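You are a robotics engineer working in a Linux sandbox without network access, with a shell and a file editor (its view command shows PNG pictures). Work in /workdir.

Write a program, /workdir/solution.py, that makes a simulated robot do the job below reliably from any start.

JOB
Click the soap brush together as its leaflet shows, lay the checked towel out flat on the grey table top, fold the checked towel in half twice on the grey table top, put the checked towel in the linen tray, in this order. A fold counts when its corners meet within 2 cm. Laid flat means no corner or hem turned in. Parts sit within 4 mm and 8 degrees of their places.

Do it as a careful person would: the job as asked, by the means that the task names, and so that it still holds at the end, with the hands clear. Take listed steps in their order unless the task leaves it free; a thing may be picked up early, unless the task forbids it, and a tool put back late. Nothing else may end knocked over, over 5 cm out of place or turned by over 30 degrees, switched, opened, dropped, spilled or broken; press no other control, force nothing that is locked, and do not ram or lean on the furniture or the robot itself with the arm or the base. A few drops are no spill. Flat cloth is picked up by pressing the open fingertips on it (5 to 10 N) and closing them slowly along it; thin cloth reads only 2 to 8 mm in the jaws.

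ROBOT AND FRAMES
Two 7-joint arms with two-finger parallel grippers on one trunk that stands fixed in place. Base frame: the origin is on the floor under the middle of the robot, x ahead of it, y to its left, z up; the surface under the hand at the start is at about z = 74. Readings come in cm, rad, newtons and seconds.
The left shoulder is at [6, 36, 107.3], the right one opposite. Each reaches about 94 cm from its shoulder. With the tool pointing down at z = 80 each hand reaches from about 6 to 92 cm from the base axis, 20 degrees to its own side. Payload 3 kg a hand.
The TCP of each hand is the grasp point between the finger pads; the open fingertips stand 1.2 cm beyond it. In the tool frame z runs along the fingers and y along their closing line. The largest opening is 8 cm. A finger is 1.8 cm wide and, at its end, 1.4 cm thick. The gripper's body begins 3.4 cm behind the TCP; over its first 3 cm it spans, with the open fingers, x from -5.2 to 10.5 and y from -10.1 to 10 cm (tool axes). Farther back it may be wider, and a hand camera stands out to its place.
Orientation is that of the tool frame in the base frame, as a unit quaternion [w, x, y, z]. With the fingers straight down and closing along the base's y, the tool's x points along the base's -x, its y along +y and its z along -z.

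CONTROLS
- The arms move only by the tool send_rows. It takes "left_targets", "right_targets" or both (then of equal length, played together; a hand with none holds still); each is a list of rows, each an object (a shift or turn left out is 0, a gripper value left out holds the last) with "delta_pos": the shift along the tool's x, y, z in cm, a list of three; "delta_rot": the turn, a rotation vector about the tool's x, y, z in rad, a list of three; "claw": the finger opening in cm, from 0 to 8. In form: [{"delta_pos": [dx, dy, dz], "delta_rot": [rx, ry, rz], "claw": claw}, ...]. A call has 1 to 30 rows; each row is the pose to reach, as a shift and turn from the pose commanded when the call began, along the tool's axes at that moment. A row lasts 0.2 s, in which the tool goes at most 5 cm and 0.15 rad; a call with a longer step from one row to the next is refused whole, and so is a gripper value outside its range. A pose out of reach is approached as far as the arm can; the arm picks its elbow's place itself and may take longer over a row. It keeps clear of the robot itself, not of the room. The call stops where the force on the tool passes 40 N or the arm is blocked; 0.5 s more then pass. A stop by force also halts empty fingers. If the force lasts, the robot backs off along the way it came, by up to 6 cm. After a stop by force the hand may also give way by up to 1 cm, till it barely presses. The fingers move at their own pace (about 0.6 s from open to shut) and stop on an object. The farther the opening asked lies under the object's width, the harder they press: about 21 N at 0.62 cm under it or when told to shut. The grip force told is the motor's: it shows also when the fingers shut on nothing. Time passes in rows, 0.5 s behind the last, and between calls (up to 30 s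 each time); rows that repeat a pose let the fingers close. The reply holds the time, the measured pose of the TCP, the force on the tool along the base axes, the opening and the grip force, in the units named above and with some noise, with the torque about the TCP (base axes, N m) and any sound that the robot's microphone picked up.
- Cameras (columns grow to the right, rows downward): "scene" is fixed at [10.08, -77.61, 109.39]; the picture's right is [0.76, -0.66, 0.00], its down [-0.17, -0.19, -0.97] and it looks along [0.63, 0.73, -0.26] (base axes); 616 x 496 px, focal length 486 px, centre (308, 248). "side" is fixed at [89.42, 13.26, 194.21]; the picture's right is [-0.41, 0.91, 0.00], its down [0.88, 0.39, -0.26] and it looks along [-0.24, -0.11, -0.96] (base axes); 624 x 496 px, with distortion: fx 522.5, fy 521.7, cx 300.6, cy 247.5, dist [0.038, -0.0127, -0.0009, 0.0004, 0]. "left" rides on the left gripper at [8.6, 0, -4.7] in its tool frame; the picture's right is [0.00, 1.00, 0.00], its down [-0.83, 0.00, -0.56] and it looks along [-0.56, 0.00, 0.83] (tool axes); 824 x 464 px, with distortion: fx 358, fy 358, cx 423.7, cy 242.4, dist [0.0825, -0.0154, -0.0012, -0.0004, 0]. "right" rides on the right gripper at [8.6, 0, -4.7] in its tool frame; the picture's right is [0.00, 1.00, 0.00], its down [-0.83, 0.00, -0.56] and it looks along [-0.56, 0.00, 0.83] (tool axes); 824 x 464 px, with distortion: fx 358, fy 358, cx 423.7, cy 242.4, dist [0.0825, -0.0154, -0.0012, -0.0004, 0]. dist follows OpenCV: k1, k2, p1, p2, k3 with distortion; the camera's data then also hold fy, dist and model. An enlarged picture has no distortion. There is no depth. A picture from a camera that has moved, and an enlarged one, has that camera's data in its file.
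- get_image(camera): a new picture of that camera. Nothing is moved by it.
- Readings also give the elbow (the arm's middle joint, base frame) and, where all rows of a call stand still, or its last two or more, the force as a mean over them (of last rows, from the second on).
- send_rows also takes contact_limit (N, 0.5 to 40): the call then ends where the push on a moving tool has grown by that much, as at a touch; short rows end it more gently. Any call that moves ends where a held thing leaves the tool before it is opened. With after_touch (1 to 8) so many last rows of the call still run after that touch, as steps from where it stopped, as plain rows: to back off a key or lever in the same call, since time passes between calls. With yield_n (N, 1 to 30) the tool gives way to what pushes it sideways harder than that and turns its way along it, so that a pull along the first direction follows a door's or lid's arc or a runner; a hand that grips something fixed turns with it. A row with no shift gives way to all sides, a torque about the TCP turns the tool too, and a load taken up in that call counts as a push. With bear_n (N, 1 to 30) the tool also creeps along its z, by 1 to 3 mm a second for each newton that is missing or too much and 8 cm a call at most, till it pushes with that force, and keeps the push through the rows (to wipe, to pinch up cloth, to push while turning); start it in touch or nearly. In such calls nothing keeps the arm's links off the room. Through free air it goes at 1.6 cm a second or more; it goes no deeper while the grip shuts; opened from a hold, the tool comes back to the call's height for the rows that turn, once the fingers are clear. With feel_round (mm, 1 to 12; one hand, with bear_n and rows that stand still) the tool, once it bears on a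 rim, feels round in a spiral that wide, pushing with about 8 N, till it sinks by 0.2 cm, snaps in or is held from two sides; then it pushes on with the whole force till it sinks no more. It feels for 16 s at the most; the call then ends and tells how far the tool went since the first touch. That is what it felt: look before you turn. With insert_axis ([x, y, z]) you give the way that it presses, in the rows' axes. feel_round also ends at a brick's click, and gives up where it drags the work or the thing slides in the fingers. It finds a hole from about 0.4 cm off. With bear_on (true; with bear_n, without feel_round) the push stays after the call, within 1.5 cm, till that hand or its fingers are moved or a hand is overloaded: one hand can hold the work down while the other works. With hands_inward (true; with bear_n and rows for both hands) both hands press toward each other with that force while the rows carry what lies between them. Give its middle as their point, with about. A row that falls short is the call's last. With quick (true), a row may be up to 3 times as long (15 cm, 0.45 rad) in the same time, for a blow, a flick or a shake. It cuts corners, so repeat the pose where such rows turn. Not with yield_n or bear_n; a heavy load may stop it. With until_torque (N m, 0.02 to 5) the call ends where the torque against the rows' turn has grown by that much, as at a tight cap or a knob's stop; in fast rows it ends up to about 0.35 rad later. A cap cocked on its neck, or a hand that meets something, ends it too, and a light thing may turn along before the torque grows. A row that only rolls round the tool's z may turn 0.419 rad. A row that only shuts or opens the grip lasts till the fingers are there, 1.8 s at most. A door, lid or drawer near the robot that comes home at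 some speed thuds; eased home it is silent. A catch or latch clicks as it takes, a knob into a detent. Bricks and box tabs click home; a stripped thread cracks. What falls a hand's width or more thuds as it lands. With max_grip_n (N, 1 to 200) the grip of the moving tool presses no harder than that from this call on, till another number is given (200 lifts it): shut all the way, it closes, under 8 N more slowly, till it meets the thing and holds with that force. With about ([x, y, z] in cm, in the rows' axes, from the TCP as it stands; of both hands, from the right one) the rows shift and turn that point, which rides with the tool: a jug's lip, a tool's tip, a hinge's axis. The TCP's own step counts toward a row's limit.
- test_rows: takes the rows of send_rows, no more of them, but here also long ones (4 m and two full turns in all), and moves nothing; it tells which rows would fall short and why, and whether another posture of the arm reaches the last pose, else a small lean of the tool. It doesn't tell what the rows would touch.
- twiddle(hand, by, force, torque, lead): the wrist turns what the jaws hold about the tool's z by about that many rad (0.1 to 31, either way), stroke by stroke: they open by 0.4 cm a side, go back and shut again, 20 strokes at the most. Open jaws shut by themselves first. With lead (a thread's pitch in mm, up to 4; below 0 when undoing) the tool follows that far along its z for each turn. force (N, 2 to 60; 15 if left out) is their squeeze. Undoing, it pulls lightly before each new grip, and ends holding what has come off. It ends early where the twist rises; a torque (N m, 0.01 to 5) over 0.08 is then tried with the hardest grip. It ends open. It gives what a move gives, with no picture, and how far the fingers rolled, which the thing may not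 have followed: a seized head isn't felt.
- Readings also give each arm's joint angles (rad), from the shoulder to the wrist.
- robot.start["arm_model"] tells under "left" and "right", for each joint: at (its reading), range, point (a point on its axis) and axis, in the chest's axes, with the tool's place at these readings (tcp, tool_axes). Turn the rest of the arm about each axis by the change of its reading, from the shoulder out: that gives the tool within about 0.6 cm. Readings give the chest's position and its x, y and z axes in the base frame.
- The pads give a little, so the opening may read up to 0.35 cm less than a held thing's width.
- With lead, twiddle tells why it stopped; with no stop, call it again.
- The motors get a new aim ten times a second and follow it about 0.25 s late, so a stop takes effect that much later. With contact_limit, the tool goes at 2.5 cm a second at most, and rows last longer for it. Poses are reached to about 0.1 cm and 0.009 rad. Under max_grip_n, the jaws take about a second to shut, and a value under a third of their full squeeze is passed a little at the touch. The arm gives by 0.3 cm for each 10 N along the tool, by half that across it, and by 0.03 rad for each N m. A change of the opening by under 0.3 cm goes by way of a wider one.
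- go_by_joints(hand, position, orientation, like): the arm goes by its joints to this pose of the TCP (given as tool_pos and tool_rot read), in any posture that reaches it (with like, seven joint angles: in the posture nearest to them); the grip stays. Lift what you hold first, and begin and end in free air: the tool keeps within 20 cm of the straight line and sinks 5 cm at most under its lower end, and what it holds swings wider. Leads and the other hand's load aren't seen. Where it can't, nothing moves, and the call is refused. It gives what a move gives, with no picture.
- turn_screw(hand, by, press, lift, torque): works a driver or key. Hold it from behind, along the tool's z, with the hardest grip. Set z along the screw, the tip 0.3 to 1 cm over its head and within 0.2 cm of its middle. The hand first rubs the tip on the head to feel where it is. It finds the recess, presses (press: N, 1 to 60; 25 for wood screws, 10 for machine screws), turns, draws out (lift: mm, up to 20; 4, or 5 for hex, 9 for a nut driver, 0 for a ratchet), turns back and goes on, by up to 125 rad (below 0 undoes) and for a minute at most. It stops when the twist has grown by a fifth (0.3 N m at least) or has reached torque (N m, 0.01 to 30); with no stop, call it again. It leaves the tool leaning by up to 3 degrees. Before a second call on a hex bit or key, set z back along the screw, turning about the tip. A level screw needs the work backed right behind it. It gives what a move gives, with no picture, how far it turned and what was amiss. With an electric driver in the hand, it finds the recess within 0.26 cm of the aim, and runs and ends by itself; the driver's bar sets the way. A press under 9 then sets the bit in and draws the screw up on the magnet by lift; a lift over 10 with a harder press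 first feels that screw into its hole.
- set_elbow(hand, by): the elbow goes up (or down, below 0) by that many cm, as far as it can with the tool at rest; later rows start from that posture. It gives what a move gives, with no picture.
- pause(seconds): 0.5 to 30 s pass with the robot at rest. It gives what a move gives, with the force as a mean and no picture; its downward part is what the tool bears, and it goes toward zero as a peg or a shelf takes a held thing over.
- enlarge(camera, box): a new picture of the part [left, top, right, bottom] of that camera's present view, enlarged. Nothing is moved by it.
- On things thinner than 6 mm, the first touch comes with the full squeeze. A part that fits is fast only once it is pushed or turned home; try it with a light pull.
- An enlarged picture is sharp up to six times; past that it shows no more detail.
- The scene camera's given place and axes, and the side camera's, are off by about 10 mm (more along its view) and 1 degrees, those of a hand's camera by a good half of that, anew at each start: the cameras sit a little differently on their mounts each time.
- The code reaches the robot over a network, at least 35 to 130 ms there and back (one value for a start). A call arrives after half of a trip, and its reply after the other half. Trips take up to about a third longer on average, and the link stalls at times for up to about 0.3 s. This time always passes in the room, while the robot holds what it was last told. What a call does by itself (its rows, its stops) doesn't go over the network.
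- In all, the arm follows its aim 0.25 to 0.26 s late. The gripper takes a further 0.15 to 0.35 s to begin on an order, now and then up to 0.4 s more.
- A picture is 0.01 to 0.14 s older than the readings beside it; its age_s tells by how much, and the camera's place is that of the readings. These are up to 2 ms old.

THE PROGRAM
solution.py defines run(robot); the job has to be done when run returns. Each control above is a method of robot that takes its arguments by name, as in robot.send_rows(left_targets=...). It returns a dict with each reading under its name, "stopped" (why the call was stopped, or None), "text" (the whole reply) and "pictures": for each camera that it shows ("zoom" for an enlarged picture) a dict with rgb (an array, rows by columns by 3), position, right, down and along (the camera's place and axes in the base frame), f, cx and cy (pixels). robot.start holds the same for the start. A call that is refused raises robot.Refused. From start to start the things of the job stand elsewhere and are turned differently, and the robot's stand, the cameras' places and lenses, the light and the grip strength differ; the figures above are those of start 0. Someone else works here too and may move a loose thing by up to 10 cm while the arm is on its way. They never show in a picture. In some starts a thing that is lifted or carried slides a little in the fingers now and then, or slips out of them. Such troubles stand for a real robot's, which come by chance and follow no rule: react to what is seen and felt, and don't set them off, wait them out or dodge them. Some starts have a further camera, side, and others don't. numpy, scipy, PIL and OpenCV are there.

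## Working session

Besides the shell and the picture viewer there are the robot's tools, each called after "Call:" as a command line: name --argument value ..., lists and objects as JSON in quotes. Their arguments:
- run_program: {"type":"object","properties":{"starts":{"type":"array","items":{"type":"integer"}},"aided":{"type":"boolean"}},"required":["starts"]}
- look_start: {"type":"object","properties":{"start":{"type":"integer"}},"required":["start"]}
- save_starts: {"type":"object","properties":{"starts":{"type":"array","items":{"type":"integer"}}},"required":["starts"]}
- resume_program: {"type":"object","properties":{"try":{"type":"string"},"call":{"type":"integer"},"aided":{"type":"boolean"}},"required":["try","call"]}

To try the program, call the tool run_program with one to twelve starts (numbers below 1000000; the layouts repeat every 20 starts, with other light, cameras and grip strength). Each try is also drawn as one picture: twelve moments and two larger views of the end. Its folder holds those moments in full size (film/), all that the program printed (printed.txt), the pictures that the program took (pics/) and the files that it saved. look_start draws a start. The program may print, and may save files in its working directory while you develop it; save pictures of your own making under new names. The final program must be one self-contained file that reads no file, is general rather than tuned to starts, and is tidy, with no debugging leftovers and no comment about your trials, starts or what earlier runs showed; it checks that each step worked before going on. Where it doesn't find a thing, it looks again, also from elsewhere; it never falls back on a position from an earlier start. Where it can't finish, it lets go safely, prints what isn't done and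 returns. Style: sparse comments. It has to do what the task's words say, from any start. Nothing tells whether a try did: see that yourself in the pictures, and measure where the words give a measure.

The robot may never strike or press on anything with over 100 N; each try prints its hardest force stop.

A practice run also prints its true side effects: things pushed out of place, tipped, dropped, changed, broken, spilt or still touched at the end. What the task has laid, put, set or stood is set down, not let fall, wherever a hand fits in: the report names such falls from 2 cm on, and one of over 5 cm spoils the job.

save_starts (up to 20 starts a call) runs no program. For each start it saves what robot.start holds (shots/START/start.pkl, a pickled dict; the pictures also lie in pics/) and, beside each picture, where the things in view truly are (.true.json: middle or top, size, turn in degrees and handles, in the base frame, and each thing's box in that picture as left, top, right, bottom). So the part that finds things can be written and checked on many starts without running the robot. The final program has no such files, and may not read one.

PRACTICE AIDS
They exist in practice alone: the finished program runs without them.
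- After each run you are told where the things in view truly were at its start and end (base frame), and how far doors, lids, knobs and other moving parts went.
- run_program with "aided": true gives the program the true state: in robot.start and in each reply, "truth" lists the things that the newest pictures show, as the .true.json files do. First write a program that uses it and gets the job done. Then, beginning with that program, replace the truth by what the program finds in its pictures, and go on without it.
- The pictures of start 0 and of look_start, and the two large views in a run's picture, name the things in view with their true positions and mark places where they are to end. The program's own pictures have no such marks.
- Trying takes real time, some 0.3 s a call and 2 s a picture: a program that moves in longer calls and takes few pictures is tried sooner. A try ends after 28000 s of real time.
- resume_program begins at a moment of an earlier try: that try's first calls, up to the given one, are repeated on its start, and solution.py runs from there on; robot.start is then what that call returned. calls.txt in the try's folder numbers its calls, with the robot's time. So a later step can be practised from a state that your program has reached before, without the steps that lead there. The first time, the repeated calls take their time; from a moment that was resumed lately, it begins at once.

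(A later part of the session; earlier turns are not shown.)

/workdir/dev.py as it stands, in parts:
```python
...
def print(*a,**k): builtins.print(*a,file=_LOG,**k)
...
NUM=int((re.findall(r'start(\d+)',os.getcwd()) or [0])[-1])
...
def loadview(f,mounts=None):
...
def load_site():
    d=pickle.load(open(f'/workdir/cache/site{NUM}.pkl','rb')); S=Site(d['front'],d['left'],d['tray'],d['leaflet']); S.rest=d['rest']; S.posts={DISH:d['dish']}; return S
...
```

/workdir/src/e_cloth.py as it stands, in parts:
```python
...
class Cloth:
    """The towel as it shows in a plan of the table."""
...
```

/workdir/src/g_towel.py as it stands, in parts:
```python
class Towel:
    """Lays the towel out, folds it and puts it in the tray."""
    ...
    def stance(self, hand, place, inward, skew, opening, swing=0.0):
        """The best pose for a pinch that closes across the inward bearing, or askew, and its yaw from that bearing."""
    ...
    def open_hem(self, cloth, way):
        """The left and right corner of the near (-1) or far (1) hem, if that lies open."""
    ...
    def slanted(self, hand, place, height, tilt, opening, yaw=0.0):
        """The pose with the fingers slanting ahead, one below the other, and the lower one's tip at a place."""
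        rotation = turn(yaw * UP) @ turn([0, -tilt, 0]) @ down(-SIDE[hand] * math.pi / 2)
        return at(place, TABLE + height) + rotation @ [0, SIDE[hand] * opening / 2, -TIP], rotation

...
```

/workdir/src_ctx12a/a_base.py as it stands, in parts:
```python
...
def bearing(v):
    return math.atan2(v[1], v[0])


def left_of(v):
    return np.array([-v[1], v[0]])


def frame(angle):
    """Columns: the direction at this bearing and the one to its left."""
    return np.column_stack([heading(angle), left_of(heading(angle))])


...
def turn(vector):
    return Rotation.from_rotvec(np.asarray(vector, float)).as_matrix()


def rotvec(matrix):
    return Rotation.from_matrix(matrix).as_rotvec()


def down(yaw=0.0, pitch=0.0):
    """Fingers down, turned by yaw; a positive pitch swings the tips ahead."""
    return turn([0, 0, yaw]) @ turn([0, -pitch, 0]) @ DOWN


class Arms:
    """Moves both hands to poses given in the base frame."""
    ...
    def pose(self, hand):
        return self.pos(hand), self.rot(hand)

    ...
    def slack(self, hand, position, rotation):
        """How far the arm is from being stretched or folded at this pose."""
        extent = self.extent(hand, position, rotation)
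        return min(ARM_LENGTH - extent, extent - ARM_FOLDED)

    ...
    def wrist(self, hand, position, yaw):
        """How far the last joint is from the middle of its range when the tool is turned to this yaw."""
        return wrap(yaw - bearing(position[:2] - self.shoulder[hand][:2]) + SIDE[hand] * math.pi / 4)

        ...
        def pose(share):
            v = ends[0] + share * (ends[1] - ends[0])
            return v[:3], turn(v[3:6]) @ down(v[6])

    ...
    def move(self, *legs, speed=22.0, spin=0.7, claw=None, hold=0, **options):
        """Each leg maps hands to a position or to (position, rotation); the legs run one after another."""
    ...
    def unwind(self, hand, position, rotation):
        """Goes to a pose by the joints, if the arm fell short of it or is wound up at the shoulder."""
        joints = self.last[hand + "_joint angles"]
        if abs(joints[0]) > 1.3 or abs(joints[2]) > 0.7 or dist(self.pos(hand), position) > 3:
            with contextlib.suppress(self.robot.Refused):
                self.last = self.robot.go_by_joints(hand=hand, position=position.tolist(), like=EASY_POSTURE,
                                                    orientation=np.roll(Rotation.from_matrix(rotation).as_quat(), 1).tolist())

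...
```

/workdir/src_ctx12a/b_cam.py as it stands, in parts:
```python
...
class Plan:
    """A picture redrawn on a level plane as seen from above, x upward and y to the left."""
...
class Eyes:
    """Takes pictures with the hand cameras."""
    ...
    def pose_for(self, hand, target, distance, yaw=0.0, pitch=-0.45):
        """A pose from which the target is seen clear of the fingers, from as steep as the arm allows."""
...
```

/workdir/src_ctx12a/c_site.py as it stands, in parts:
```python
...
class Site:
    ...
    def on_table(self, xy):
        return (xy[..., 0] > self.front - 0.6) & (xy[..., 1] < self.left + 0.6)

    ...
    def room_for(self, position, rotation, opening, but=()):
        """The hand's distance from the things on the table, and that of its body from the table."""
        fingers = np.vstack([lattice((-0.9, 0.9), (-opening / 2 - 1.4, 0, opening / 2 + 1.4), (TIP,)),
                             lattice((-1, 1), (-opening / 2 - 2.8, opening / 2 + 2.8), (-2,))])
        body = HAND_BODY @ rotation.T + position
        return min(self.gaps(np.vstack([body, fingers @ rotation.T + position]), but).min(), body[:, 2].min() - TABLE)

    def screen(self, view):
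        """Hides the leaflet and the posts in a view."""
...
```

```bash
cd /workdir && ls runs/151_start110; cat runs/151_start110/printed.txt | tail -20 | cut -c1-400; grep -E "^ *(196|171)" runs/151_start110/calls.txt | cut -c1-600; python3 - <<'E'
import pickle,numpy as np
np.set_printoptions(precision=2,suppress=True,linewidth=200)
s=pickle.load(open('/workdir/shots/0/start.pkl','rb'))
for h in('left','right'):
    m=s['arm_model'][h]
    for k,v in m.items(): print(h,k,np.array(v).round(2).tolist())
E
ls *.py
```

```text
calls.txt
d
film
film.png
log.txt
pics
printed.txt
solution.py
171 295.6 s send_rows
196 357.4 s send_rows
left at [-0.01, -0.68, 0.02, 2.76, 0.02, 1.07, -0.0]
left range [[-2.86, 2.86], [-1.73, 1.73], [-2.86, 2.86], [0.1, 3.04], [-2.86, 2.86], [-0.58, 3.12], [-3.65, 2.08]]
left point [[6.0, 36.0, 0.0], [6.0, 36.0, 0.0], [-13.9, 35.75, 24.55], [-7.49, 35.65, 29.74], [30.12, 35.64, 18.43], [30.12, 35.64, 18.43], [38.92, 35.66, 7.73]]
left axis [[0.0, 0.0, -1.0], [-0.01, 1.0, 0.0], [0.63, 0.01, -0.78], [0.0, 1.0, 0.01], [-0.88, -0.0, 0.48], [-0.0, 1.0, 0.0], [0.0, 0.0, 1.0]]
corn.py
crop.py
dev.py
e1.py
e2.py
ed.py
exp.py
exp2.py
flat.py
flipv.py
full.py
lay.py
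loop.py
mont.py
seq.py
solution.py
summ.py
t1.py
t2.py
t3.py
t4.py
t5.py
t6.py
t7.py
tr.pyTraceback (most recent call last):
  File "<stdin>", line 6, in <module>
numpy._core._exceptions._UFuncOutputCastingError: Cannot cast ufunc 'multiply' output from dtype('float64') to dtype('bool') with casting rule 'same_kind'
```

```bash
cd /workdir && python3 - <<'E'
import pickle,numpy as np
s=pickle.load(open('/workdir/shots/0/start.pkl','rb'))
for h in('left','right'):
    m=s['arm_model'][h]
    for k,v in m.items():
        if h=='right' or k not in('at','range','point','axis'): print(h,k,v)
E
python3 - <<'E'
import json,glob
for f in sorted(glob.glob('/workdir/runs/151_start110/d/*find*.json'))[:8]:
    d=json.load(open(f))['last']; print(f[-20:],d['left_joint angles'],d['right_joint angles'])
E
ls runs/151_start110/film | head -20
```

```text
left slides [False, False, False, False, False, False, False]
left tcp [38.92, 35.66, -2.27]
left tool_axes [[-1.0, 0.0, 0.0], [0.0, 1.0, 0.0], [0.0, 0.0, -1.0]]
right at [0.53442, -0.03962, 0.09687, 2.1951, 0.00454, 0.98611, 0.62867]
right range [[-2.86234, 2.86234], [-1.72788, 1.72788], [-2.86234, 2.86234], [0.10472, 3.03687], [-2.86234, 2.86234], [-0.57596, 3.12414], [-3.64774, 2.07694]]
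right point [[6.0, -36.0, 0.0], [6.0, -36.0, 0.0], [4.92, -36.64, 31.58], [11.57, -31.77, 31.9], [41.13, -10.23, 17.58], [41.13, -10.23, 17.58], [48.25, -5.06, 6.88]]
right axis [[0.0, 0.0, 1.0], [-0.5093, 0.8606, 0.0], [-0.0342, -0.0202, 0.9992], [-0.5901, 0.8073, -0.0038], [0.6744, 0.4904, -0.552], [-0.5881, 0.8088, 0.0], [0.0, -0.0001, -1.0]]
right slides [False, False, False, False, False, False, False]
right tcp [48.25, -5.06, -3.12]
right tool_axes [[-1.0, 0.0, 0.0], [0.0, 1.0, -0.0001], [0.0, -0.0001, -1.0]]
/111_find_right.json [0.271, -0.407, -0.049, 2.358, -0.016, 1.192, 0.23] [0.644, 0.305, -0.319, 1.459, 0.234, 1.82, 0.321]
/135_find_right.json [0.028, -0.41, 0.175, 2.368, 0.073, 1.18, 0.157] [0.522, 0.415, -0.047, 1.295, 0.229, 1.834, 0.49]
/182_find_right.json [0.213, -0.4, 0.0, 2.363, 0.005, 1.18, 0.211] [0.862, 0.471, -0.513, 1.262, 0.389, 1.887, 0.391]
/189_find_right.json [0.208, -0.414, 0.005, 2.375, 0.002, 1.176, 0.213] [0.86, 0.469, -0.518, 1.264, 0.394, 1.883, 0.386]
/195_find_right.json [0.19, -0.408, 0.026, 2.375, 0.005, 1.175, 0.213] [0.833, 0.463, -0.475, 1.248, 0.372, 1.894, 0.4]
/200_find_right.json [0.166, -0.412, 0.044, 2.372, 0.019, 1.182, 0.194] [0.894, 0.456, -0.546, 1.288, 0.393, 1.876, 0.386]
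/206_find_right.json [0.152, -0.41, 0.058, 2.365, 0.024, 1.185, 0.202] [0.855, 0.44, -0.492, 1.311, 0.374, 1.866, 0.389]
/209_find_right.json [0.154, -0.415, 0.056, 2.372, 0.023, 1.183, 0.192] [0.67, 0.548, -0.515, 1.136, 0.353, 1.957, 0.225]
00_0s.png
01_38s.png
02_86s.png
03_122s.png
04_183s.png
05_298s.png
06_415s.png
07_645s.png
08_754s.png
09_889s.png
10_1100s.png
11_1227s.png
```

View /workdir/runs/151_start110/film.png

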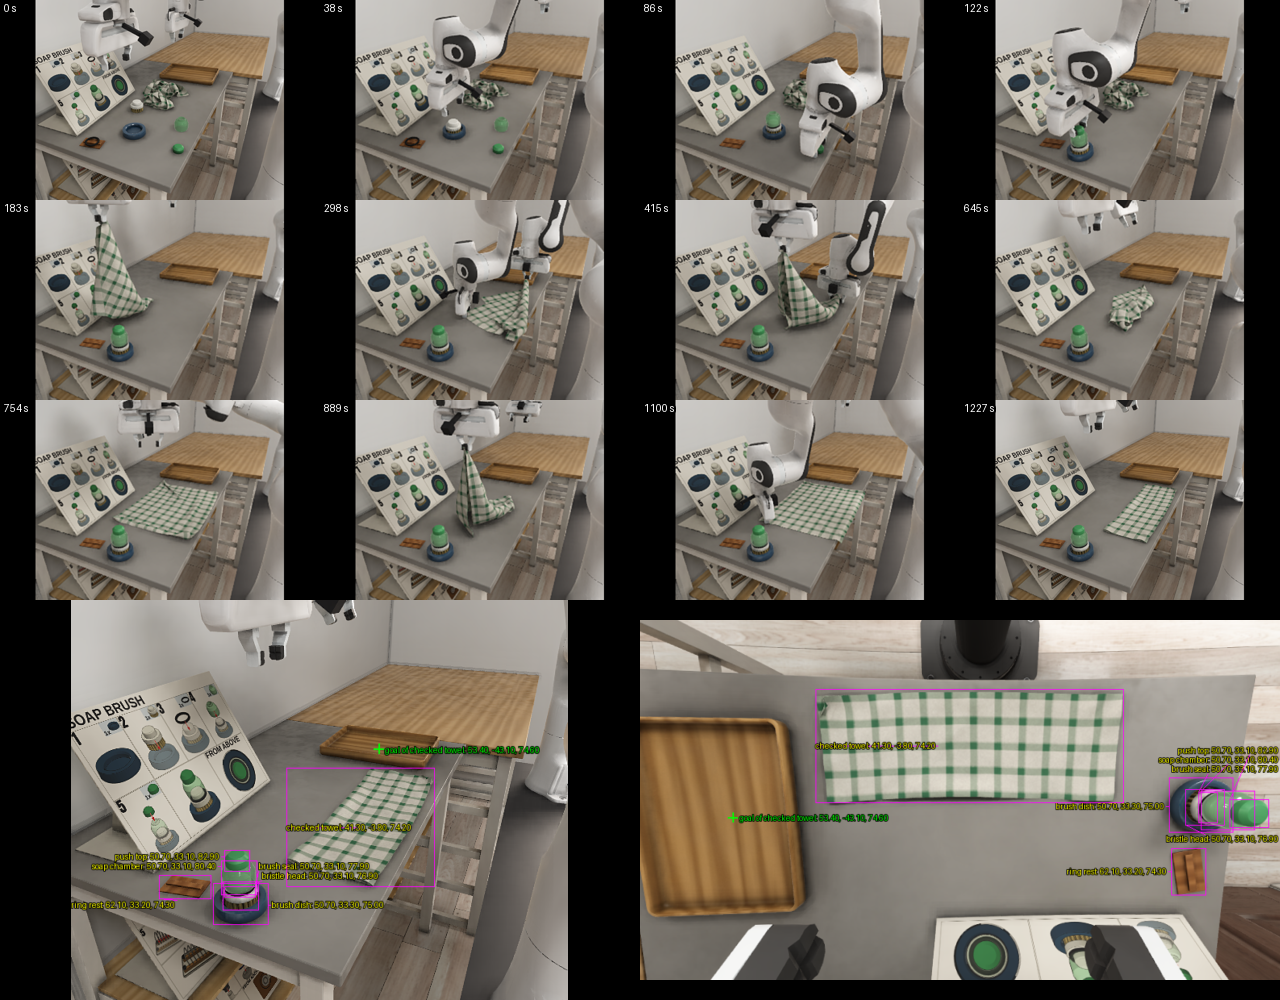

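```bash
cd /workdir && cp -r src src_ctx12b && grep -n "test_rows" *.py | cut -c1-260 | head -3; cat > solution.py <<'E'
exec(open('/workdir/dev.py').read())
@guarded
def run(robot):
    A=Arms(robot); E=Eyes(robot,A); T=Towel.__new__(Towel); T.arms=A
    def test(h,poses):
        p0,r0=A.pose(h)
        r=robot.test_rows(**{h+'_targets':[{"delta_pos":(r0.T@(p-p0)).tolist(),"delta_rot":rotvec(r0.T@r).tolist()} for p,r in poses]})
        return r
    A.move({h:(np.array([50,SIDE[h]*45,112.]),down()) for h in HANDS})
    first=True
    for h in ('right',):
      for elbow in (0,-6):
        A.go(h,E.pose_for(h,[55,0,74],48))
        if elbow: A.last=robot.set_elbow(hand=h,by=elbow)
        print(h,elbow,A.last[h+'_joint angles'])
        for yaw,det in ((0,0),(0,0.9),(0.4,0.9),(0.7,1.2)):
          for front in (32,42,52):
            out=[]
            for y in (-18,-8,2,12,22,32):
                ps=[]
                for k,(a,z,t) in enumerate(SCOOP):
                    place=(front-MARGIN+a,SIDE[h]*y)
                    p,r=T.slanted(h,place,z,t,8,SIDE[h]*yaw)
                    if det and k==1:
                        ax=turn(SIDE[h]*det*UP)@np.array([0,-0.5,0]); r2=turn(ax)@T.slanted(h,place,z,0,8,SIDE[h]*yaw)[1]; p,r=p+[-2,0,4],r2
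                    ps.append((p,r))
                ps.append(T.slanted(h,place,z,t,0,SIDE[h]*yaw))
                ps+=[(ps[-1][0]+8*UP,ps[-1][1]),(ps[-1][0]+[3,0,16],ps[1][1]),(ps[-1][0]+[8,0,30],ps[0][1])]
                r=test(h,ps)
                if first: print({k:v for k,v in r.items()}); first=False
                t=r['text']; m=re.search(r'row (\d+): (.{0,22})',t)
                out.append(f"{m[1]}:{m[2]}" if m else 'ok')
            print(yaw,det,front,out)
E
```

```text
(no output)
```

Call:
run_program --starts '[19]' --aided true

```text
start 19: the program ran to its end; ended at 30 s after 148 calls; force stops 0; side effects: none; picture: runs/152_start19/film.png
truly, at the start (base frame, cm): brush dish middle [82.0, 11.7, 75.0], turned 114.0 degrees; bristle head middle [58.4, 31.6, 76.1], turned -90.0 degrees; brush seal middle [83.3, 28.8, 74.9], turned -125.0 degrees; soap chamber middle [70.7, 13.5, 76.2], turned 113.0 degrees; push top middle [62.0, 24.0, 74.9], turned 41.0 degrees; checked towel middle [72.6, -1.7, 75.9], its own corners [[69.1, 10.2, 74.1], [76.8, 2.4, 74.1], [79.7, -0.7, 74.1], [63.7, -15.9, 74.1]], 24% lying open; grey table top top [82.8, -4.8, 74.0], turned -90.0 degrees; linen tray top [73.9, -39.5, 74.6], turned -94.0 degrees; linen tray middle [73.9, -39.5, 75.4], turned -94.0 degrees; ring rest middle [83.3, 28.8, 74.3], turned -125.0 degrees
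truly, at the end (base frame, cm): brush dish middle [82.0, 11.7, 75.0], turned 114.0 degrees; bristle head middle [58.4, 31.6, 76.1], turned -90.0 degrees; brush seal middle [83.3, 28.8, 74.9], turned -125.0 degrees; soap chamber middle [70.7, 13.5, 76.2], turned 113.0 degrees; push top middle [62.0, 24.0, 74.9], turned 41.0 degrees; checked towel middle [72.6, -1.7, 75.9], its own corners [[69.1, 10.2, 74.1], [76.8, 2.4, 74.1], [79.7, -0.7, 74.1], [63.7, -15.9, 74.1]], 24% lying open; grey table top top [82.8, -4.8, 74.0], turned -90.0 degrees; linen tray top [73.9, -39.5, 74.6], turned -94.0 degrees
```

```bash
cd /workdir && cut -c1-400 runs/152*/log.txt
```

```text
right 0 [0.386, 0.553, 0.225, 1.082, 0.101, 1.852, 0.614]
{'stopped': None, 'text': 'every row is in reach', 'every row is in reach': '', 'truth': [{'name': 'brush dish', 'centre': [82.0, 11.7, 75.0], 'size': [8.6, 8.6, 2.0], 'yaw': 114.0, 'tilt': 0, 'foot_top_z': [74.0, 76.0]}, {'name': 'bristle head', 'centre': [58.4, 31.6, 76.1], 'size': [5.4, 5.4, 4.3], 'yaw': -90.0, 'tilt': 0, 'foot_top_z': [74.0, 78.3]}, {'name': 'brush seal', 'centre': [83.3, 28.8
0 0 32 ['ok', 'ok', 'ok', 'ok', '10:the arm would meet the', '1:joint 4 at its end (1 ']
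0 0 42 ['ok', 'ok', 'ok', 'ok', 'ok', 'ok']
0 0 52 ['ok', 'ok', 'ok', 'ok', 'ok', 'ok']
0 0.9 32 ['ok', 'ok', 'ok', 'ok', '10:the arm would meet the', '1:joint 4 at its end (1 ']
0 0.9 42 ['ok', 'ok', 'ok', 'ok', 'ok', 'ok']
0 0.9 52 ['ok', 'ok', 'ok', 'ok', 'ok', 'ok']
0.4 0.9 32 ['ok', 'ok', 'ok', 'ok', 'ok', '1:joint 4 at its end (1 ']
0.4 0.9 42 ['ok', 'ok', 'ok', 'ok', 'ok', 'ok']
0.4 0.9 52 ['ok', 'ok', 'ok', 'ok', 'ok', 'ok']
0.7 1.2 32 ['ok', 'ok', 'ok', 'ok', 'ok', '1:joint 4 at its end (1 ']
0.7 1.2 42 ['ok', 'ok', 'ok', 'ok', 'ok', 'ok']
0.7 1.2 52 ['ok', 'ok', 'ok', 'ok', 'ok', 'ok']
right -6 [-0.148, 0.944, 1.368, 1.051, -0.595, 1.963, 0.979]
0 0 32 ['ok', 'ok', 'ok', 'ok', '2:joint 4 at its end (1 ', '1:joint 4 at its end (1 ']
0 0 42 ['ok', 'ok', 'ok', 'ok', 'ok', 'ok']
0 0 52 ['ok', 'ok', 'ok', 'ok', 'ok', 'ok']
0 0.9 32 ['ok', 'ok', 'ok', 'ok', '10:the arm would meet the', '1:joint 4 at its end (1 ']
0 0.9 42 ['ok', 'ok', 'ok', 'ok', 'ok', 'ok']
0 0.9 52 ['ok', 'ok', 'ok', 'ok', 'ok', 'ok']
0.4 0.9 32 ['ok', 'ok', 'ok', 'ok', 'ok', '1:joint 4 at its end (1 ']
0.4 0.9 42 ['ok', 'ok', 'ok', 'ok', 'ok', 'ok']
0.4 0.9 52 ['ok', 'ok', 'ok', 'ok', 'ok', 'ok']
0.7 1.2 32 ['ok', 'ok', 'ok', 'ok', 'ok', '1:joint 4 at its end (1 ']
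0.7 1.2 42 ['ok', 'ok', 'ok', 'ok', 'ok', 'ok']
0.7 1.2 52 ['ok', 'ok', 'ok', 'ok', 'ok', 'ok']
```

```bash
cd /workdir && python3 - <<'E'
import json,glob,re
for d in sorted(glob.glob('runs/151_start*')):
    L=open(d+'/log.txt').read().split('\n'); rows={int(l.split()[0]):l for l in L if re.match(r'\d+ \[',l)}
    for n,l in rows.items():
        if 'take_jutting' in l and 'take_jutting' not in rows.get(n-1,''):
            fs=[f for f in glob.glob(d+'/d/*.json') if int(f.split('/')[-1].split('_')[0])<n]; f=max(fs,key=lambda f:int(f.split('/')[-1].split('_')[0]))
            j=json.load(open(f))['last']; bad=[re.search(r'(left|right) hand out of reach.*?\((.*)',rows.get(k,'')) for k in range(n,n+3)]; bad=[b[1]+' '+b[2][:30] for b in bad if b]
            if 'turn_over' in l or bad: print(d[-3:],n,re.findall(r'[lr]:\[[^\]]*\]',l),[round(v,1) for v in j['left_joint angles'][0:5:2]],[round(v,1) for v in j['right_joint angles'][0:5:2]],bad[:1])
E
sed -n 252,259p src/g_towel.py; cat exp2.py | head -60
```

```text
100 442 ['l:[38.5,34.7,76.5]', 'r:[38.6,-9.0,76.5]'] [-0.1, 0.0, -0.0] [0.7, 0.0, 0.2] []
101 334 ['l:[43.9,15.4,76.5]', 'r:[43.6,-26.4,76.7]'] [-0.3, 0.5, -0.0] [0.4, 0.1, 0.1] []
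101 394 ['l:[43.4,15.9,76.9]', 'r:[43.3,-24.1,76.6]'] [0.5, -0.3, 0.0] [0.4, 0.1, 0.1] ['left row 2: joint 6 at its end (1 i']
101 451 ['l:[43.8,12.5,76.9]', 'r:[43.8,-25.9,76.5]'] [0.2, -0.1, 0.0] [0.3, 0.3, 0.0] ['left row 4: joint 6 at its end (1 i']
101 512 ['l:[43.7,14.6,76.5]', 'r:[43.6,-25.6,76.6]'] [0.1, 0.0, 0.0] [0.5, 0.0, 0.1] ['left row 2: joint 6 at its end (1 i']
102 344 ['l:[43.9,18.9,76.5]', 'r:[43.7,-21.0,76.5]'] [0.0, 0.1, -0.0] [0.5, 0.1, 0.1] []
102 361 ['l:[43.8,18.2,76.5]', 'r:[43.6,-21.9,76.6]'] [-0.2, 0.3, -0.0] [0.2, 0.6, -0.1] []
102 378 ['l:[43.5,18.9,76.7]', 'r:[43.9,-21.4,76.6]'] [0.5, -0.4, 0.0] [0.6, -0.2, 0.2] []
102 395 ['l:[43.7,18.5,76.4]', 'r:[43.9,-22.1,76.5]'] [-0.2, 0.4, -0.0] [0.1, 0.6, -0.1] []
103 279 ['l:[38.7,30.9,76.4]', 'r:[38.8,-8.8,76.4]'] [-0.3, 0.2, 0.0] [0.7, 0.1, 0.1] []
103 298 ['l:[38.7,29.0,76.4]', 'r:[38.6,-12.4,76.6]'] [-0.2, 0.1, 0.0] [0.7, 0.1, 0.1] ['right row 3: joint 6 at its end (1 i']
103 356 ['l:[39.0,27.3,76.5]', 'r:[38.7,-12.3,76.7]'] [0.1, -0.2, -0.0] [1.0, -0.5, 0.4] ['right row 3: joint 6 at its end (1 i']
103 465 ['l:[38.4,30.9,76.5]', 'r:[38.4,-13.8,76.6]'] [0.6, -0.6, -0.1] [0.7, 0.1, 0.1] ['right row 2: joint 6 at its end (1 i']
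104 307 ['l:[43.5,30.2,76.4]', 'r:[43.6,-14.3,76.5]'] [-0.3, -0.1, -0.0] [0.8, -0.2, 0.2] ['right row 2: joint 6 at its end (1 i']
105 335 ['l:[33.8,15.4,76.7]', 'r:[33.8,-27.1,76.7]'] [0.0, 0.2, 0.0] [0.2, 0.3, 0.1] []
105 367 ['l:[33.8,18.3,76.5]', 'r:[34.0,-26.4,76.7]'] [0.1, 0.1, 0.0] [0.2, 0.4, 0.1] []
107 170 ['l:[39.0,30.4,76.6]', 'r:[38.8,-13.4,76.5]'] [0.0, -0.1, -0.0] [0.7, 0.0, 0.1] ['right row 2: joint 6 at its end (1 i']
107 259 ['l:[38.7,24.6,76.5]', 'r:[38.9,-19.3,76.5]'] [0.0, -0.1, -0.0] [0.7, 0.0, 0.2] []
107 376 ['l:[38.9,26.4,76.6]', 'r:[39.0,-15.3,76.5]'] [-0.3, 0.2, 0.0] [0.5, 0.3, 0.0] ['right row 1: joint 6 at its end (1 i']
107 434 ['l:[38.8,28.0,76.5]', 'r:[38.7,-15.4,76.5]'] [0.0, -0.1, -0.0] [0.9, -0.3, 0.3] ['right row 1: joint 6 at its end (1 i']
108 340 ['l:[38.8,21.7,76.5]', 'r:[39.0,-20.9,76.6]'] [-0.3, 0.3, 0.1] [1.0, -0.5, 0.4] []
108 509 ['l:[38.7,21.4,76.4]', 'r:[39.0,-20.5,76.5]'] [-0.2, 0.2, 0.0] [0.8, -0.3, 0.3] []
109 327 ['l:[38.5,28.0,76.4]', 'r:[38.0,-16.5,76.0]'] [0.1, -0.1, -0.0] [0.6, 0.1, 0.1] []
109 345 ['l:[38.2,25.3,76.7]', 'r:[38.5,-17.1,76.6]'] [-0.1, 0.1, 0.0] [0.7, -0.1, 0.2] []
110 369 ['l:[28.7,17.2,76.5]', 'r:[28.7,-23.4,76.2]'] [0.0, 0.2, 0.1] [0.5, 0.0, 0.2] []
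110 388 ['l:[28.8,18.7,76.3]', 'r:[28.5,-22.9,76.6]'] [0.2, 0.0, 0.0] [0.5, 0.1, 0.2] []
110 450 ['l:[28.8,16.2,76.5]', 'r:[28.5,-26.0,76.6]'] [-0.3, 0.4, 0.2] [0.8, -0.3, 0.3] []
110 468 ['l:[28.9,15.4,76.4]', 'r:[28.3,-26.4,76.6]'] [0.8, -0.5, -0.2] [0.6, -0.0, 0.2] ['left row 1: joint 4, 6 at its end (']
111 278 ['l:[43.9,38.9,76.2]', 'r:[43.9,-5.6,76.4]'] [-0.1, -0.0, 0.0] [0.7, 0.1, 0.0] []
111 440 ['l:[43.7,36.9,76.4]', 'r:[43.5,-2.7,76.7]'] [-0.2, -0.0, 0.0] [1.0, -0.4, 0.2] []
111 518 ['l:[43.8,39.7,76.4]', 'r:[43.8,1.3,76.7]'] [-0.1, -0.0, 0.0] [1.1, -0.5, 0.3] []
            place = self.spot(ahead, SIDE[by] * outward)
            self.take_corner(by, window, lambda c: dist(c.place, place) + care * c.flaw, -SIDE[by] * 0.75 * math.pi, 1.6, seen)

        self.carry(*(self.both(ahead, span, height) for ahead, height in ((15, 33), (13, 28), (7, 24))), speed=10)
        self.carry(self.both(-12, span, 5), speed=16)
        self.release([hand])
        window = self.room, (20, 35)
        cloth = self.peek(hand, *window)
def look(T,tag,where=None):
    c=T.find(T.room if where is None else where); h=Sheet(c.outline); DEBUG_STAGE(tag,h,T); return c,h
def layers(axis=np.array([1.,0])):
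    C=np.array(TR['checked towel']['own_corners']); m=C[:,:2].mean(0)
    print('   > along',((C[:,:2]-m)@axis).round(1),'across',((C[:,:2]-m)@left_of(axis)).round(1),'z',C[:,2]-74,'max',round(max(dist(a,b) for a in C for b in C),1))
def tow(R,T,pack,nip,lead,high,L=17,parts=3):
    A=T.arms; hand='right'; middle,angle=T.site.tray
    C=pack.corners[np.argmax(pack.corners@[1,-1])]; d=unit(C-pack.middle); along,depth,op=nip
    p0=C-depth*d; t0=bearing(d); t1=angle-math.atan2(16.5,23.5); p1=middle+(14.3-depth)*heading(t1)
    q0,q1=p0-L*d,p1-L*heading(t1); ctrl=np.array([q0,q0+4*d,q1-lead*heading(t1),q1])
    T.pinch({hand:T.stance(hand,p0,t0+math.pi,along,op,-1.2)},clear=3)
    legs=[]
    for k in np.linspace(0,1,25)**1.3:
        q=np.array([(1-k)**3,3*k*(1-k)**2,3*k*k*(1-k),k**3])@ctrl; t=unit(np.array([(1-k)**2,2*k*(1-k),k*k])@np.diff(ctrl,axis=0)); p=q+L*t
        z=np.interp(((p-middle)@frame(angle))[1],[15,24],[high,1.5])
        legs.append({hand:T.holding(hand,p,z,bearing(-t),('tray',))})
    print('   >',[l[hand][0].round().tolist() for l in legs[::3]])
    for part in np.array_split(np.arange(len(legs)),parts):
        T.carry(*(legs[i] for i in part),speed=10); sidepic(R,A.pos(hand)+[-8,8,-3],22)
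    T.carry({hand:T.holding(hand,p+t,1.6,bearing(-t),('tray',))},speed=8); T.release([hand],3)
    look(T,'t',middle); layers()
def scoopwatch(R,T,strip):
    A=T.arms; strip=T.jut(strip); crease=strip.edge(1); brink=np.array([T.site.front-MARGIN,crease[1]]); hand='left'; print('   > on table',crease[0]-brink[0])
    A.go('right',A.leaned('right',np.array([brink[0]-9,brink[1]-21,79]),down(1.15,0.95)),claw=8)
    pic=lambda: T.eyes.look('right',at(brink,74)+lattice((-4,4),(-2,2),(-4,4)))
    for i,(a,z,t) in enumerate(SCOOP):
        T.carry({hand:T.slanted(hand,brink+[a,0],z,t,8)},claw={hand:8},speed=22 if i<3 else 6)
        if i in(3,4,5,6,8): pic()
    A.send({hand:[(*T.slanted(hand,brink+[a,0],z,t,w),w) for w in np.linspace(7.5,0,13)]},max_grip_n=16); A.move(T.rise([hand],2)); pic(); print('   > w',A.width(hand))
def turnover(R,T,sheet,inset=1.3,wipe=3.0,tilt=0.55,jut=1.9):
    A=T.arms; ends=dict(zip(HANDS,sheet.corners[[0,3]])); mid=sheet.corners[[0,3]].mean(0); half=min(LONG,sheet.lengths[0]+3)/2
    S,shifts={},{}
    for h in HANDS:
        S[h]=T.stance(h,ends[h]+4.3*sheet.ahead-3.8*SIDE[h]*sheet.left,bearing(sheet.ahead),False,3.0)
        shifts[h]=np.array([T.site.front-MARGIN-jut,mid[1]+SIDE[h]*half])-ends[h]
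    T.touch(S,4); T.slide({h:[(k*shifts[h],3) for k in np.linspace(0.1,1,10)] for h in HANDS},4)
    c,s=look(T,'j')
    T.take_jutting({h:p[1]-SIDE[h]*inset for h,p in zip(HANDS,s.corners[[0,3]])},(0.07,1))
    span=T.span()-0.6; brink=T.site.front-T.room[0]
    T.carry(T.both(brink+1,span,8,tilt=0.4),T.both(brink+6,span,25),T.both(brink+2,span,38),T.both(brink-6,span,38),hold=2)
    sidepic(R,at(T.spot(brink-6,0),95),30)
    T.carry(*(T.both(a,span,z,tilt=t) for a,z,t in ((brink-6,22,0),(-10,12,0),(4,5,0.3),(10,3.5,tilt),(14,1.2,tilt))),speed=16)
    sidepic(R,A.pos('right'),12)
    T.release(HANDS,2.0)
    if wipe: A.move({h:A.pos(h)+[wipe,0,0] for h in HANDS},speed=6)
    return look(T,'f')
def diag():
    C=np.array(TR['checked towel']['own_corners']); D=lambda a,b:round(dist(C[a,:2],C[b,:2]),1); print('   > diag',D(0,2),D(1,3),'sides',D(0,1),D(1,2),D(2,3),D(3,0),'z',C[:,2]-74)
def iron(R,T,sheet,k,light=2.5,hard=12,depth=4.2,op=0.5):
    A=T.arms; hand=HANDS[k//2]; other=OTHER[hand]; inward=unit(-SIDE[hand]*sheet.left+sheet.ahead*(1 if k in(0,3) else -1)); c=sheet.corners[k]
    S={hand:T.stance(hand,c+depth*inward,bearing(inward),False,op),other:T.stance(other,c+31*inward,bearing(inward),False,6)}
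    T.touch(S,light); A.grip([hand],None,None,bear_n=light,bear_on=True)
    T.slide({other:[(s*inward,6) for s in np.linspace(0.5,depth+2.5,12)]},hard); log(A,'   > drawn')
    c,h=look(T,'i'); diag(); return h
def stress(R,T,sheet,kind,n,grip=15):
    A=T.arms
    for i in range(n):
        C=np.array(TR['checked towel']['own_corners'])[[1,3],:2]; S={}; out={}
        for p in C:
            k=np.linalg.norm(sheet.corners-p,axis=1).argmin(); hand=HANDS[k//2]; u,v=-SIDE[hand]*sheet.left,sheet.ahead*(1 if k in(0,3) else -1); c=sheet.corners[k]+np.random.normal(0,0.25,2); out[hand]=-unit(u+v)
```

```bash
cd /workdir && cat > solution.py <<'E'
exec(open('/workdir/dev.py').read())
@guarded
def run(robot):
    A=Arms(robot); E=Eyes(robot,A); T=Towel.__new__(Towel); T.arms=A
    A.move({h:(np.array([50,SIDE[h]*45,112.]),down()) for h in HANDS})
    h='right'; v=NUM//20
    yaw,det=((0,0),(0,0.9),(0.4,0.9),(0,-0.9),(0,1.4),(0.4,0))[v]
    for front in (32,42,52):
        out=[]
        for y in (-16,-6,2,8,13,18,24):
            look=E.pose_for(h,[front+12,SIDE[h]*y,74],44); A.go(h,look); A.unwind(h,*look)
            ps=[]
            for k,(a,z,t) in enumerate(SCOOP):
                place=(front-MARGIN+a,SIDE[h]*y)
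                p,r=T.slanted(h,place,z,t,8,SIDE[h]*yaw)
                if det and k==1:
                    ax=turn(SIDE[h]*det*UP)@np.array([0,-0.5,0]); r2=turn(ax)@T.slanted(h,place,z,0,8,SIDE[h]*yaw)[1]; p,r=p+[-2,0,4],r2
                ps.append((p,r))
            s=A.go(h,*ps[:4]); j=np.round(A.last[h+'_joint angles'],1).tolist()
            s2=A.go(h,ps[3][0]+10*UP,(ps[3][0]+[12,0,30],ps[0][1]))
            print(yaw,det,front,y,j,'X' if s else '','Y' if s2 else '')
E
```

```text
(no output)
```

Call:
run_program --starts '[19,39,59,79]' --aided true

```text
start 19: the program ran to its end; ended at 265 s after 75 calls; force stops 0; side effects: none; picture: runs/153_start19/film.png
truly, at the start (base frame, cm): brush dish middle [82.0, 11.7, 75.0], turned 114.0 degrees; bristle head middle [58.4, 31.6, 76.1], turned -90.0 degrees; brush seal middle [83.3, 28.8, 74.9], turned -125.0 degrees; soap chamber middle [70.7, 13.5, 76.2], turned 113.0 degrees; push top middle [62.0, 24.0, 74.9], turned 41.0 degrees; checked towel middle [72.6, -1.7, 75.9], its own corners [[69.1, 10.2, 74.1], [76.8, 2.4, 74.1], [79.7, -0.7, 74.1], [63.7, -15.9, 74.1]], 24% lying open; grey table top top [82.8, -4.8, 74.0], turned -90.0 degrees; linen tray top [73.9, -39.5, 74.6], turned -94.0 degrees; linen tray middle [73.9, -39.5, 75.4], turned -94.0 degrees; ring rest middle [83.3, 28.8, 74.3], turned -125.0 degrees
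truly, at the end (base frame, cm): brush dish middle [82.0, 11.7, 75.0], turned 114.0 degrees; bristle head middle [58.4, 31.6, 76.1], turned -90.0 degrees; brush seal middle [83.3, 28.8, 74.9], turned -125.0 degrees; soap chamber middle [70.7, 13.5, 76.2], turned 113.0 degrees; push top middle [62.0, 24.0, 74.9], turned 41.0 degrees; checked towel middle [72.6, -1.7, 75.9], its own corners [[69.1, 10.2, 74.1], [76.8, 2.4, 74.1], [79.7, -0.7, 74.1], [63.7, -15.9, 74.1]], 24% lying open; grey table top top [82.8, -4.8, 74.0], turned -90.0 degrees; linen tray top [73.9, -39.5, 74.6], turned -94.0 degrees; linen tray middle [73.9, -39.5, 75.4], turned -94.0 degrees

start 39: the program ran to its end; ended at 246 s after 70 calls; force stops 0; side effects: none; picture: runs/153_start39/film.png
truly, at the start (base frame, cm): brush dish middle [82.0, 11.7, 75.0], turned 114.0 degrees; bristle head middle [58.4, 31.6, 76.1], turned -90.0 degrees; brush seal middle [83.3, 28.8, 74.9], turned -125.0 degrees; soap chamber middle [70.7, 13.5, 76.2], turned 113.0 degrees; push top middle [62.0, 24.0, 74.9], turned 41.0 degrees; checked towel middle [72.6, -1.7, 75.9], its own corners [[69.1, 10.2, 74.1], [76.8, 2.4, 74.1], [79.7, -0.7, 74.1], [63.7, -15.9, 74.1]], 24% lying open; linen tray top [73.9, -39.5, 74.6], turned -94.0 degrees; linen tray middle [73.9, -39.5, 75.4], turned -94.0 degrees
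truly, at the end (base frame, cm): brush dish middle [82.0, 11.7, 75.0], turned 114.0 degrees; bristle head middle [58.4, 31.6, 76.1], turned -90.0 degrees; brush seal middle [83.3, 28.8, 74.9], turned -125.0 degrees; soap chamber middle [70.7, 13.5, 76.2], turned 113.0 degrees; push top middle [62.0, 24.0, 74.9], turned 41.0 degrees; checked towel middle [72.6, -1.7, 75.9], its own corners [[69.1, 10.2, 74.1], [76.8, 2.4, 74.1], [79.7, -0.7, 74.1], [63.7, -15.9, 74.1]], 24% lying open; grey table top top [82.8, -4.8, 74.0], turned -90.0 degrees; linen tray top [73.9, -39.5, 74.6], turned -94.0 degrees; linen tray middle [73.9, -39.5, 75.4], turned -94.0 degrees

start 59: the program ran to its end; ended at 211 s after 70 calls; force stops 0; side effects: none; picture: runs/153_start59/film.png
truly, at the start (base frame, cm): brush dish middle [82.0, 11.7, 75.0], turned 114.0 degrees; bristle head middle [58.4, 31.6, 76.1], turned -90.0 degrees; brush seal middle [83.3, 28.8, 74.9], turned -125.0 degrees; soap chamber middle [70.7, 13.5, 76.2], turned 113.0 degrees; push top middle [62.0, 24.0, 74.9], turned 41.0 degrees; checked towel middle [72.6, -1.7, 75.9], its own corners [[69.1, 10.2, 74.1], [76.8, 2.4, 74.1], [79.7, -0.7, 74.1], [63.7, -15.9, 74.1]], 24% lying open; grey table top top [82.8, -4.8, 74.0], turned -90.0 degrees; linen tray top [73.9, -39.5, 74.6], turned -94.0 degrees; ring rest middle [83.3, 28.8, 74.3], turned -125.0 degrees; linen tray middle [73.9, -39.5, 75.4], turned -94.0 degrees
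truly, at the end (base frame, cm): brush dish middle [82.0, 11.7, 75.0], turned 114.0 degrees; bristle head middle [58.4, 31.6, 76.1], turned -90.0 degrees; brush seal middle [83.3, 28.8, 74.9], turned -125.0 degrees; soap chamber middle [70.7, 13.5, 76.2], turned 113.0 degrees; push top middle [62.0, 24.0, 74.9], turned 41.0 degrees; checked towel middle [72.6, -1.7, 75.9], its own corners [[69.1, 10.2, 74.1], [76.8, 2.4, 74.1], [79.7, -0.7, 74.1], [63.7, -15.9, 74.1]], 24% lying open; grey table top top [82.8, -4.8, 74.0], turned -90.0 degrees; linen tray top [73.9, -39.5, 74.6], turned -94.0 degrees; linen tray middle [73.9, -39.5, 75.4], turned -94.0 degrees

start 79: the program ran to its end; ended at 297 s after 81 calls; force stops 0; side effects: none; picture: runs/153_start79/film.png
truly, at the start (base frame, cm): brush dish middle [82.0, 11.7, 75.0], turned 114.0 degrees; bristle head middle [58.4, 31.6, 76.1], turned -90.0 degrees; brush seal middle [83.3, 28.8, 74.9], turned -125.0 degrees; soap chamber middle [70.7, 13.5, 76.2], turned 113.0 degrees; push top middle [62.0, 24.0, 74.9], turned 41.0 degrees; checked towel middle [72.6, -1.7, 75.9], its own corners [[69.1, 10.2, 74.1], [76.8, 2.4, 74.1], [79.7, -0.7, 74.1], [63.6, -15.9, 74.1]], 24% lying open; grey table top top [82.7, -4.8, 74.0], turned -90.0 degrees; linen tray top [73.9, -39.5, 74.6], turned -94.0 degrees; ring rest middle [83.3, 28.8, 74.3], turned -125.0 degrees; linen tray middle [73.9, -39.5, 75.4], turned -94.0 degrees
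truly, at the end (base frame, cm): brush dish middle [82.0, 11.7, 75.0], turned 114.0 degrees; bristle head middle [58.4, 31.6, 76.1], turned -90.0 degrees; brush seal middle [83.3, 28.8, 74.9], turned -125.0 degrees; soap chamber middle [70.7, 13.5, 76.2], turned 113.0 degrees; push top middle [62.0, 24.0, 74.9], turned 41.0 degrees; checked towel middle [72.6, -1.7, 75.9], its own corners [[69.1, 10.2, 74.1], [76.8, 2.4, 74.1], [79.7, -0.7, 74.1], [63.6, -15.9, 74.1]], 24% lying open; grey table top top [82.7, -4.8, 74.0], turned -90.0 degrees; linen tray top [73.9, -39.5, 74.6], turned -94.0 degrees; linen tray middle [73.9, -39.5, 75.4], turned -94.0 degrees
```

```bash
cd /workdir && paste <(cut -d' ' -f3- runs/153_start19/log.txt) <(cut -d' ' -f5- runs/153_start39/log.txt) <(cut -d' ' -f5- runs/153_start59/log.txt) <(cut -d' ' -f5- runs/153_start79/log.txt) | tr -d ',' | sed 's/0\././g'
```

```text
32 -16 [1.3 .7 -.1 2.1 -1.3 .6 .8]  	[1.1 .7 .1 2.0 -1.4 .7 .9]  	[1.1 .7 .1 2.0 -1.0 .9 .9]  	[1.5 .7 -.3 2.1 -1.1 .5 .8]  
32 -6 [2.1 .8 -.9 2.4 -.9 .0 .7]  	[1.2 .5 -.1 2.3 -1.6 .5 1.1]  	[1.2 .5 -.0 2.3 -1.2 .7 1.1]  	[2.2 .9 -.8 2.5 .3 -.0 -.2]  
32 2 [2.3 1.1 -1.1 2.6 -1.2 -.3 1.1]  	[1.4 .5 -.4 2.5 -1.8 .4 1.3]  	[1.3 .5 -.2 2.5 -1.3 .6 1.2]  	[2.2 .9 -.8 2.7 .2 -.2 -.1]  
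32 8 [1.5 .5 -.5 2.6 -2.1 .4 1.5]  	[.8 .4 .2 2.6 -2.1 .6 1.4]  	[1.5 .4 -.5 2.6 -1.5 .4 1.3]  	[-.2 .7 1.0 2.7 -2.1 1.1 1.1]  
32 13 [1.1 .4 -.2 2.7 -2.2 .5 1.6]  	[1.1 .3 -.2 2.7 -2.2 .5 1.5]  	[.5 .4 .3 2.7 -1.8 .7 1.4]  	[2.4 1.0 -.8 2.6 2.7 .1 -2.4]  Y
32 18 [2.6 1.2 -.8 2.7 2.5 .4 -2.1]  Y	[.6 .3 .1 2.8 -2.4 .7 1.5]  	[1.3 .4 -.5 2.8 -1.9 .5 1.6]  	[2.7 .4 -1.6 3.0 2.3 .4 -2.7] X 
32 24 [-.7 -1.1 2.4 2.8 2.8 .4 -2.5]  Y	[-.4 -1.3 1.7 3.0 1.6 1.1 -1.8] X 	[-.5 -1.3 1.6 3.0 1.6 1.2 -1.6] X 	[-.6 -1.0 1.6 3.0 1.6 1.0 -2.0] X 
42 -16 [1.5 .8 -.5 2.0 -.9 .3 .5]  	[1.3 .8 -.3 1.9 -1.1 .4 .6]  	[1.3 .8 -.2 1.9 -.8 .7 .7]  	[1.7 .9 -.7 2.0 -.5 .2 .2]  
42 -6 [1.9 .9 -.8 2.3 -.2 -.1 -.0]  	[1.6 .7 -.7 2.2 -1.4 .1 .9]  	[1.4 .7 -.4 2.2 -1.0 .5 .8]  	[2.0 1.0 -.7 2.3 1.0 -.0 -1.0]  
42 2 [1.4 .6 -.6 2.3 -2.0 .2 1.4]  	[2.0 1.1 -1.1 2.5 -.8 -.4 .5]  	[1.7 .7 -.8 2.4 -.9 .2 .8]  	[1.8 .9 -.7 2.5 .3 -.3 -.5]  
42 8 [1.6 .8 -.6 2.7 .4 -.5 -.7]  	[.7 .5 .1 2.5 -2.2 .5 1.2]  	[.7 .5 .0 2.5 -1.7 .6 1.2]  	[1.4 .7 -.3 2.6 .7 -.6 -1.1]  
42 13 [.3 .4 .3 2.6 -2.3 .6 1.2]  	[.8 .4 -.1 2.5 -2.4 .5 1.4]  	[.9 .4 -.3 2.5 -1.8 .5 1.3]  	[-.6 .9 1.0 2.6 -2.3 1.1 .8]  
42 18 [.1 .4 .4 2.6 -2.5 .6 1.2]  	[.9 .4 -.3 2.6 -2.6 .4 1.6]  	[1.1 .5 -.5 2.6 -2.0 .4 1.5]  	[1.9 1.0 -.9 2.5 2.9 .3 -3.1]  
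42 24 [-.8 .7 .9 2.8 -2.6 .8 .9]  	[.0 .4 .3 2.7 -2.7 .6 1.4]  	[.1 .4 .3 2.7 -2.2 .7 1.4]  	[2.2 1.3 -.9 2.7 2.7 .6 -2.5]  
52 -16 [1.3 .9 -.5 1.8 -.8 .3 .3]  	[1.3 .9 -.4 1.8 -.9 .3 .3]  	[1.2 .9 -.3 1.7 -.7 .6 .5]  	[1.5 1.0 -.6 1.8 -.5 .2 .1]  
52 -6 [1.6 1.0 -.8 2.1 -.4 -.1 -.0]  	[1.4 .9 -.7 2.0 -1.1 .0 .6]  	[1.3 .8 -.5 2.0 -.8 .4 .5]  	[1.6 1.0 -.7 2.1 .6 -.1 -.9]  
52 2 [1.5 .9 -.7 2.3 .2 -.3 -.6]  	[1.6 1.1 -1.0 2.2 -.8 -.3 .4]  	[1.5 .8 -.8 2.2 -.7 .1 .5]  	[1.5 .9 -.6 2.3 .4 -.3 -.8]  
52 8 [1.6 1.0 -.9 2.4 -.4 -.4 -.0]  	[1.6 1.1 -1.0 2.4 -.6 -.5 .1]  	[1.6 .9 -.9 2.4 -.3 -.1 .1]  	[1.1 .8 -.3 2.4 .7 -.5 -1.3]  
52 13 [1.1 .8 -.4 2.5 .3 -.6 -1.0]  	[1.4 1.0 -.8 2.5 -.2 -.6 -.3]  	[.7 .5 -.2 2.3 -1.8 .4 1.1]  	[1.1 .8 -.4 2.5 .3 -.6 -1.0]  
52 18 [-.1 .6 .4 2.4 -2.4 .5 1.0]  	[.3 .5 .1 2.3 -2.5 .4 1.3]  	[1.0 .6 -.5 2.3 -2.0 .2 1.4]  	[-.8 .9 1.0 2.5 -2.4 .9 .6]  
52 24 [-.5 .6 .7 2.5 -2.5 .6 .9]  	[.2 .5 .1 2.4 -2.7 .4 1.4]  	[1.5 1.1 -1.1 2.6 -.6 -.5 .3]  	[-1.0 1.0 1.0 2.5 -2.5 .8 .5]  
```

```bash
cd /workdir && cat > t1.py <<'E'
exec(open('/workdir/dev.py').read())
for NUM,call in((104,146),(101,231),(111,220)):
    S=load_site(); f=glob.glob(f'runs/151_start{NUM}/d/{call}_*.png')[0]; v=loadview(f,pickle.load(open(f'cache/m{NUM}.pkl','rb')))
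    A=v.arms; A.shoulder={h:np.array([6,36*SIDE[h],107.3]) for h in HANDS}; T=Towel(A,None,S)
    p=Plan(S.screen(v),T.room,(23,32),74.2); p.seen&=S.on_table(p.xy); c=Cloth(p); cs=T.open_hem(c,-1); l,r=(k.place for k in cs); a=bearing(left_of(r-l))
    for h,e in zip(HANDS,(l,r)):
        pl=e+frame(a)@[4.3,-3.8*SIDE[h]]; print(NUM,h,pl,a,T.stance(h,pl,a,0,3.0) is not None,A.wrist(h,pl,a),A.slack(h,at(pl,77.2),down(a)),S.room_for(at(pl,75.2),down(a),3))
E
python3 t1.py; grep -B3 -A3 "no room" runs/151_start104/log.txt | head -12 | cut -c1-200
```

```text
104 left [ 75.49 -17.37] 3.1236605568165072 False -1.7192259199501754 -7.478176125031197 1.8000000000000087
104 right [76.17 20.25] 3.1236605568165072 False 1.6624699316418 -9.775494017409898 2.5102169797722467
101 left [ 75.75 -21.62] -3.136943226720554 False -1.6610954174307122 -10.304478035720336 0.179757089301404
101 right [75.59 12.81] -3.136943226720554 True 1.7491672355313757 -4.873583223184781 0.13686541034843813
111 left [76.93 -2.14] -3.11727677043036 True -1.8385334871711674 -0.44778126703928933 1.6545667680362999
111 right [76.14 30.37] -3.11727677043036 False 1.6227556235288976 -16.363591864562167 1.4945107022042703
     sheet mid [63.34  2.23] L[46.27 45.29] W[32.67 31.99] rag 3.2 blunt [0.4 0.5 0.6 3. ] area 1440
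STAGE -1 @146 mid[-3. -0.] L[46.3 45.3] W[32.7 32. ] r3.2 b3.0 a0.923 open 0.9 dg 0.5/6.8
   > turn 0.65 0.59
   > LOST no room for the hand
147 [366|234.0] release<let_go l:[63.0,33.5,112.0] w4.96 g0 F[-1,0,1] r:[61.2,2.3,114.1] w5.18 g0 F[0,0,0]
148 [367|235.1] stand_over<find l:[62.8,33.2,111.9] w4.96 g0 F[0,1,0] r:[61.3,2.2,114.1] w4.95 g0 F[0,0,0]
149 [367|236.3] stand_over<find r:[61.3,2.2,114.1] w7.98 g0 F[0,1,1]
--
     sheet mid [62.2   0.08] L[44.46 46.17] W[31.85 31.54] rag 0.9 blunt [0.2 0.2 0.2 1. ] area 1417
STAGE -1 @163 mid[-4. -2.] L[44.5 46.2] W[31.8 31.5] r0.9 b1.0 a0.908 open 0.92 dg 0.1/5.6
   > turn 0.33 0.3
   > LOST no room for the hand
```

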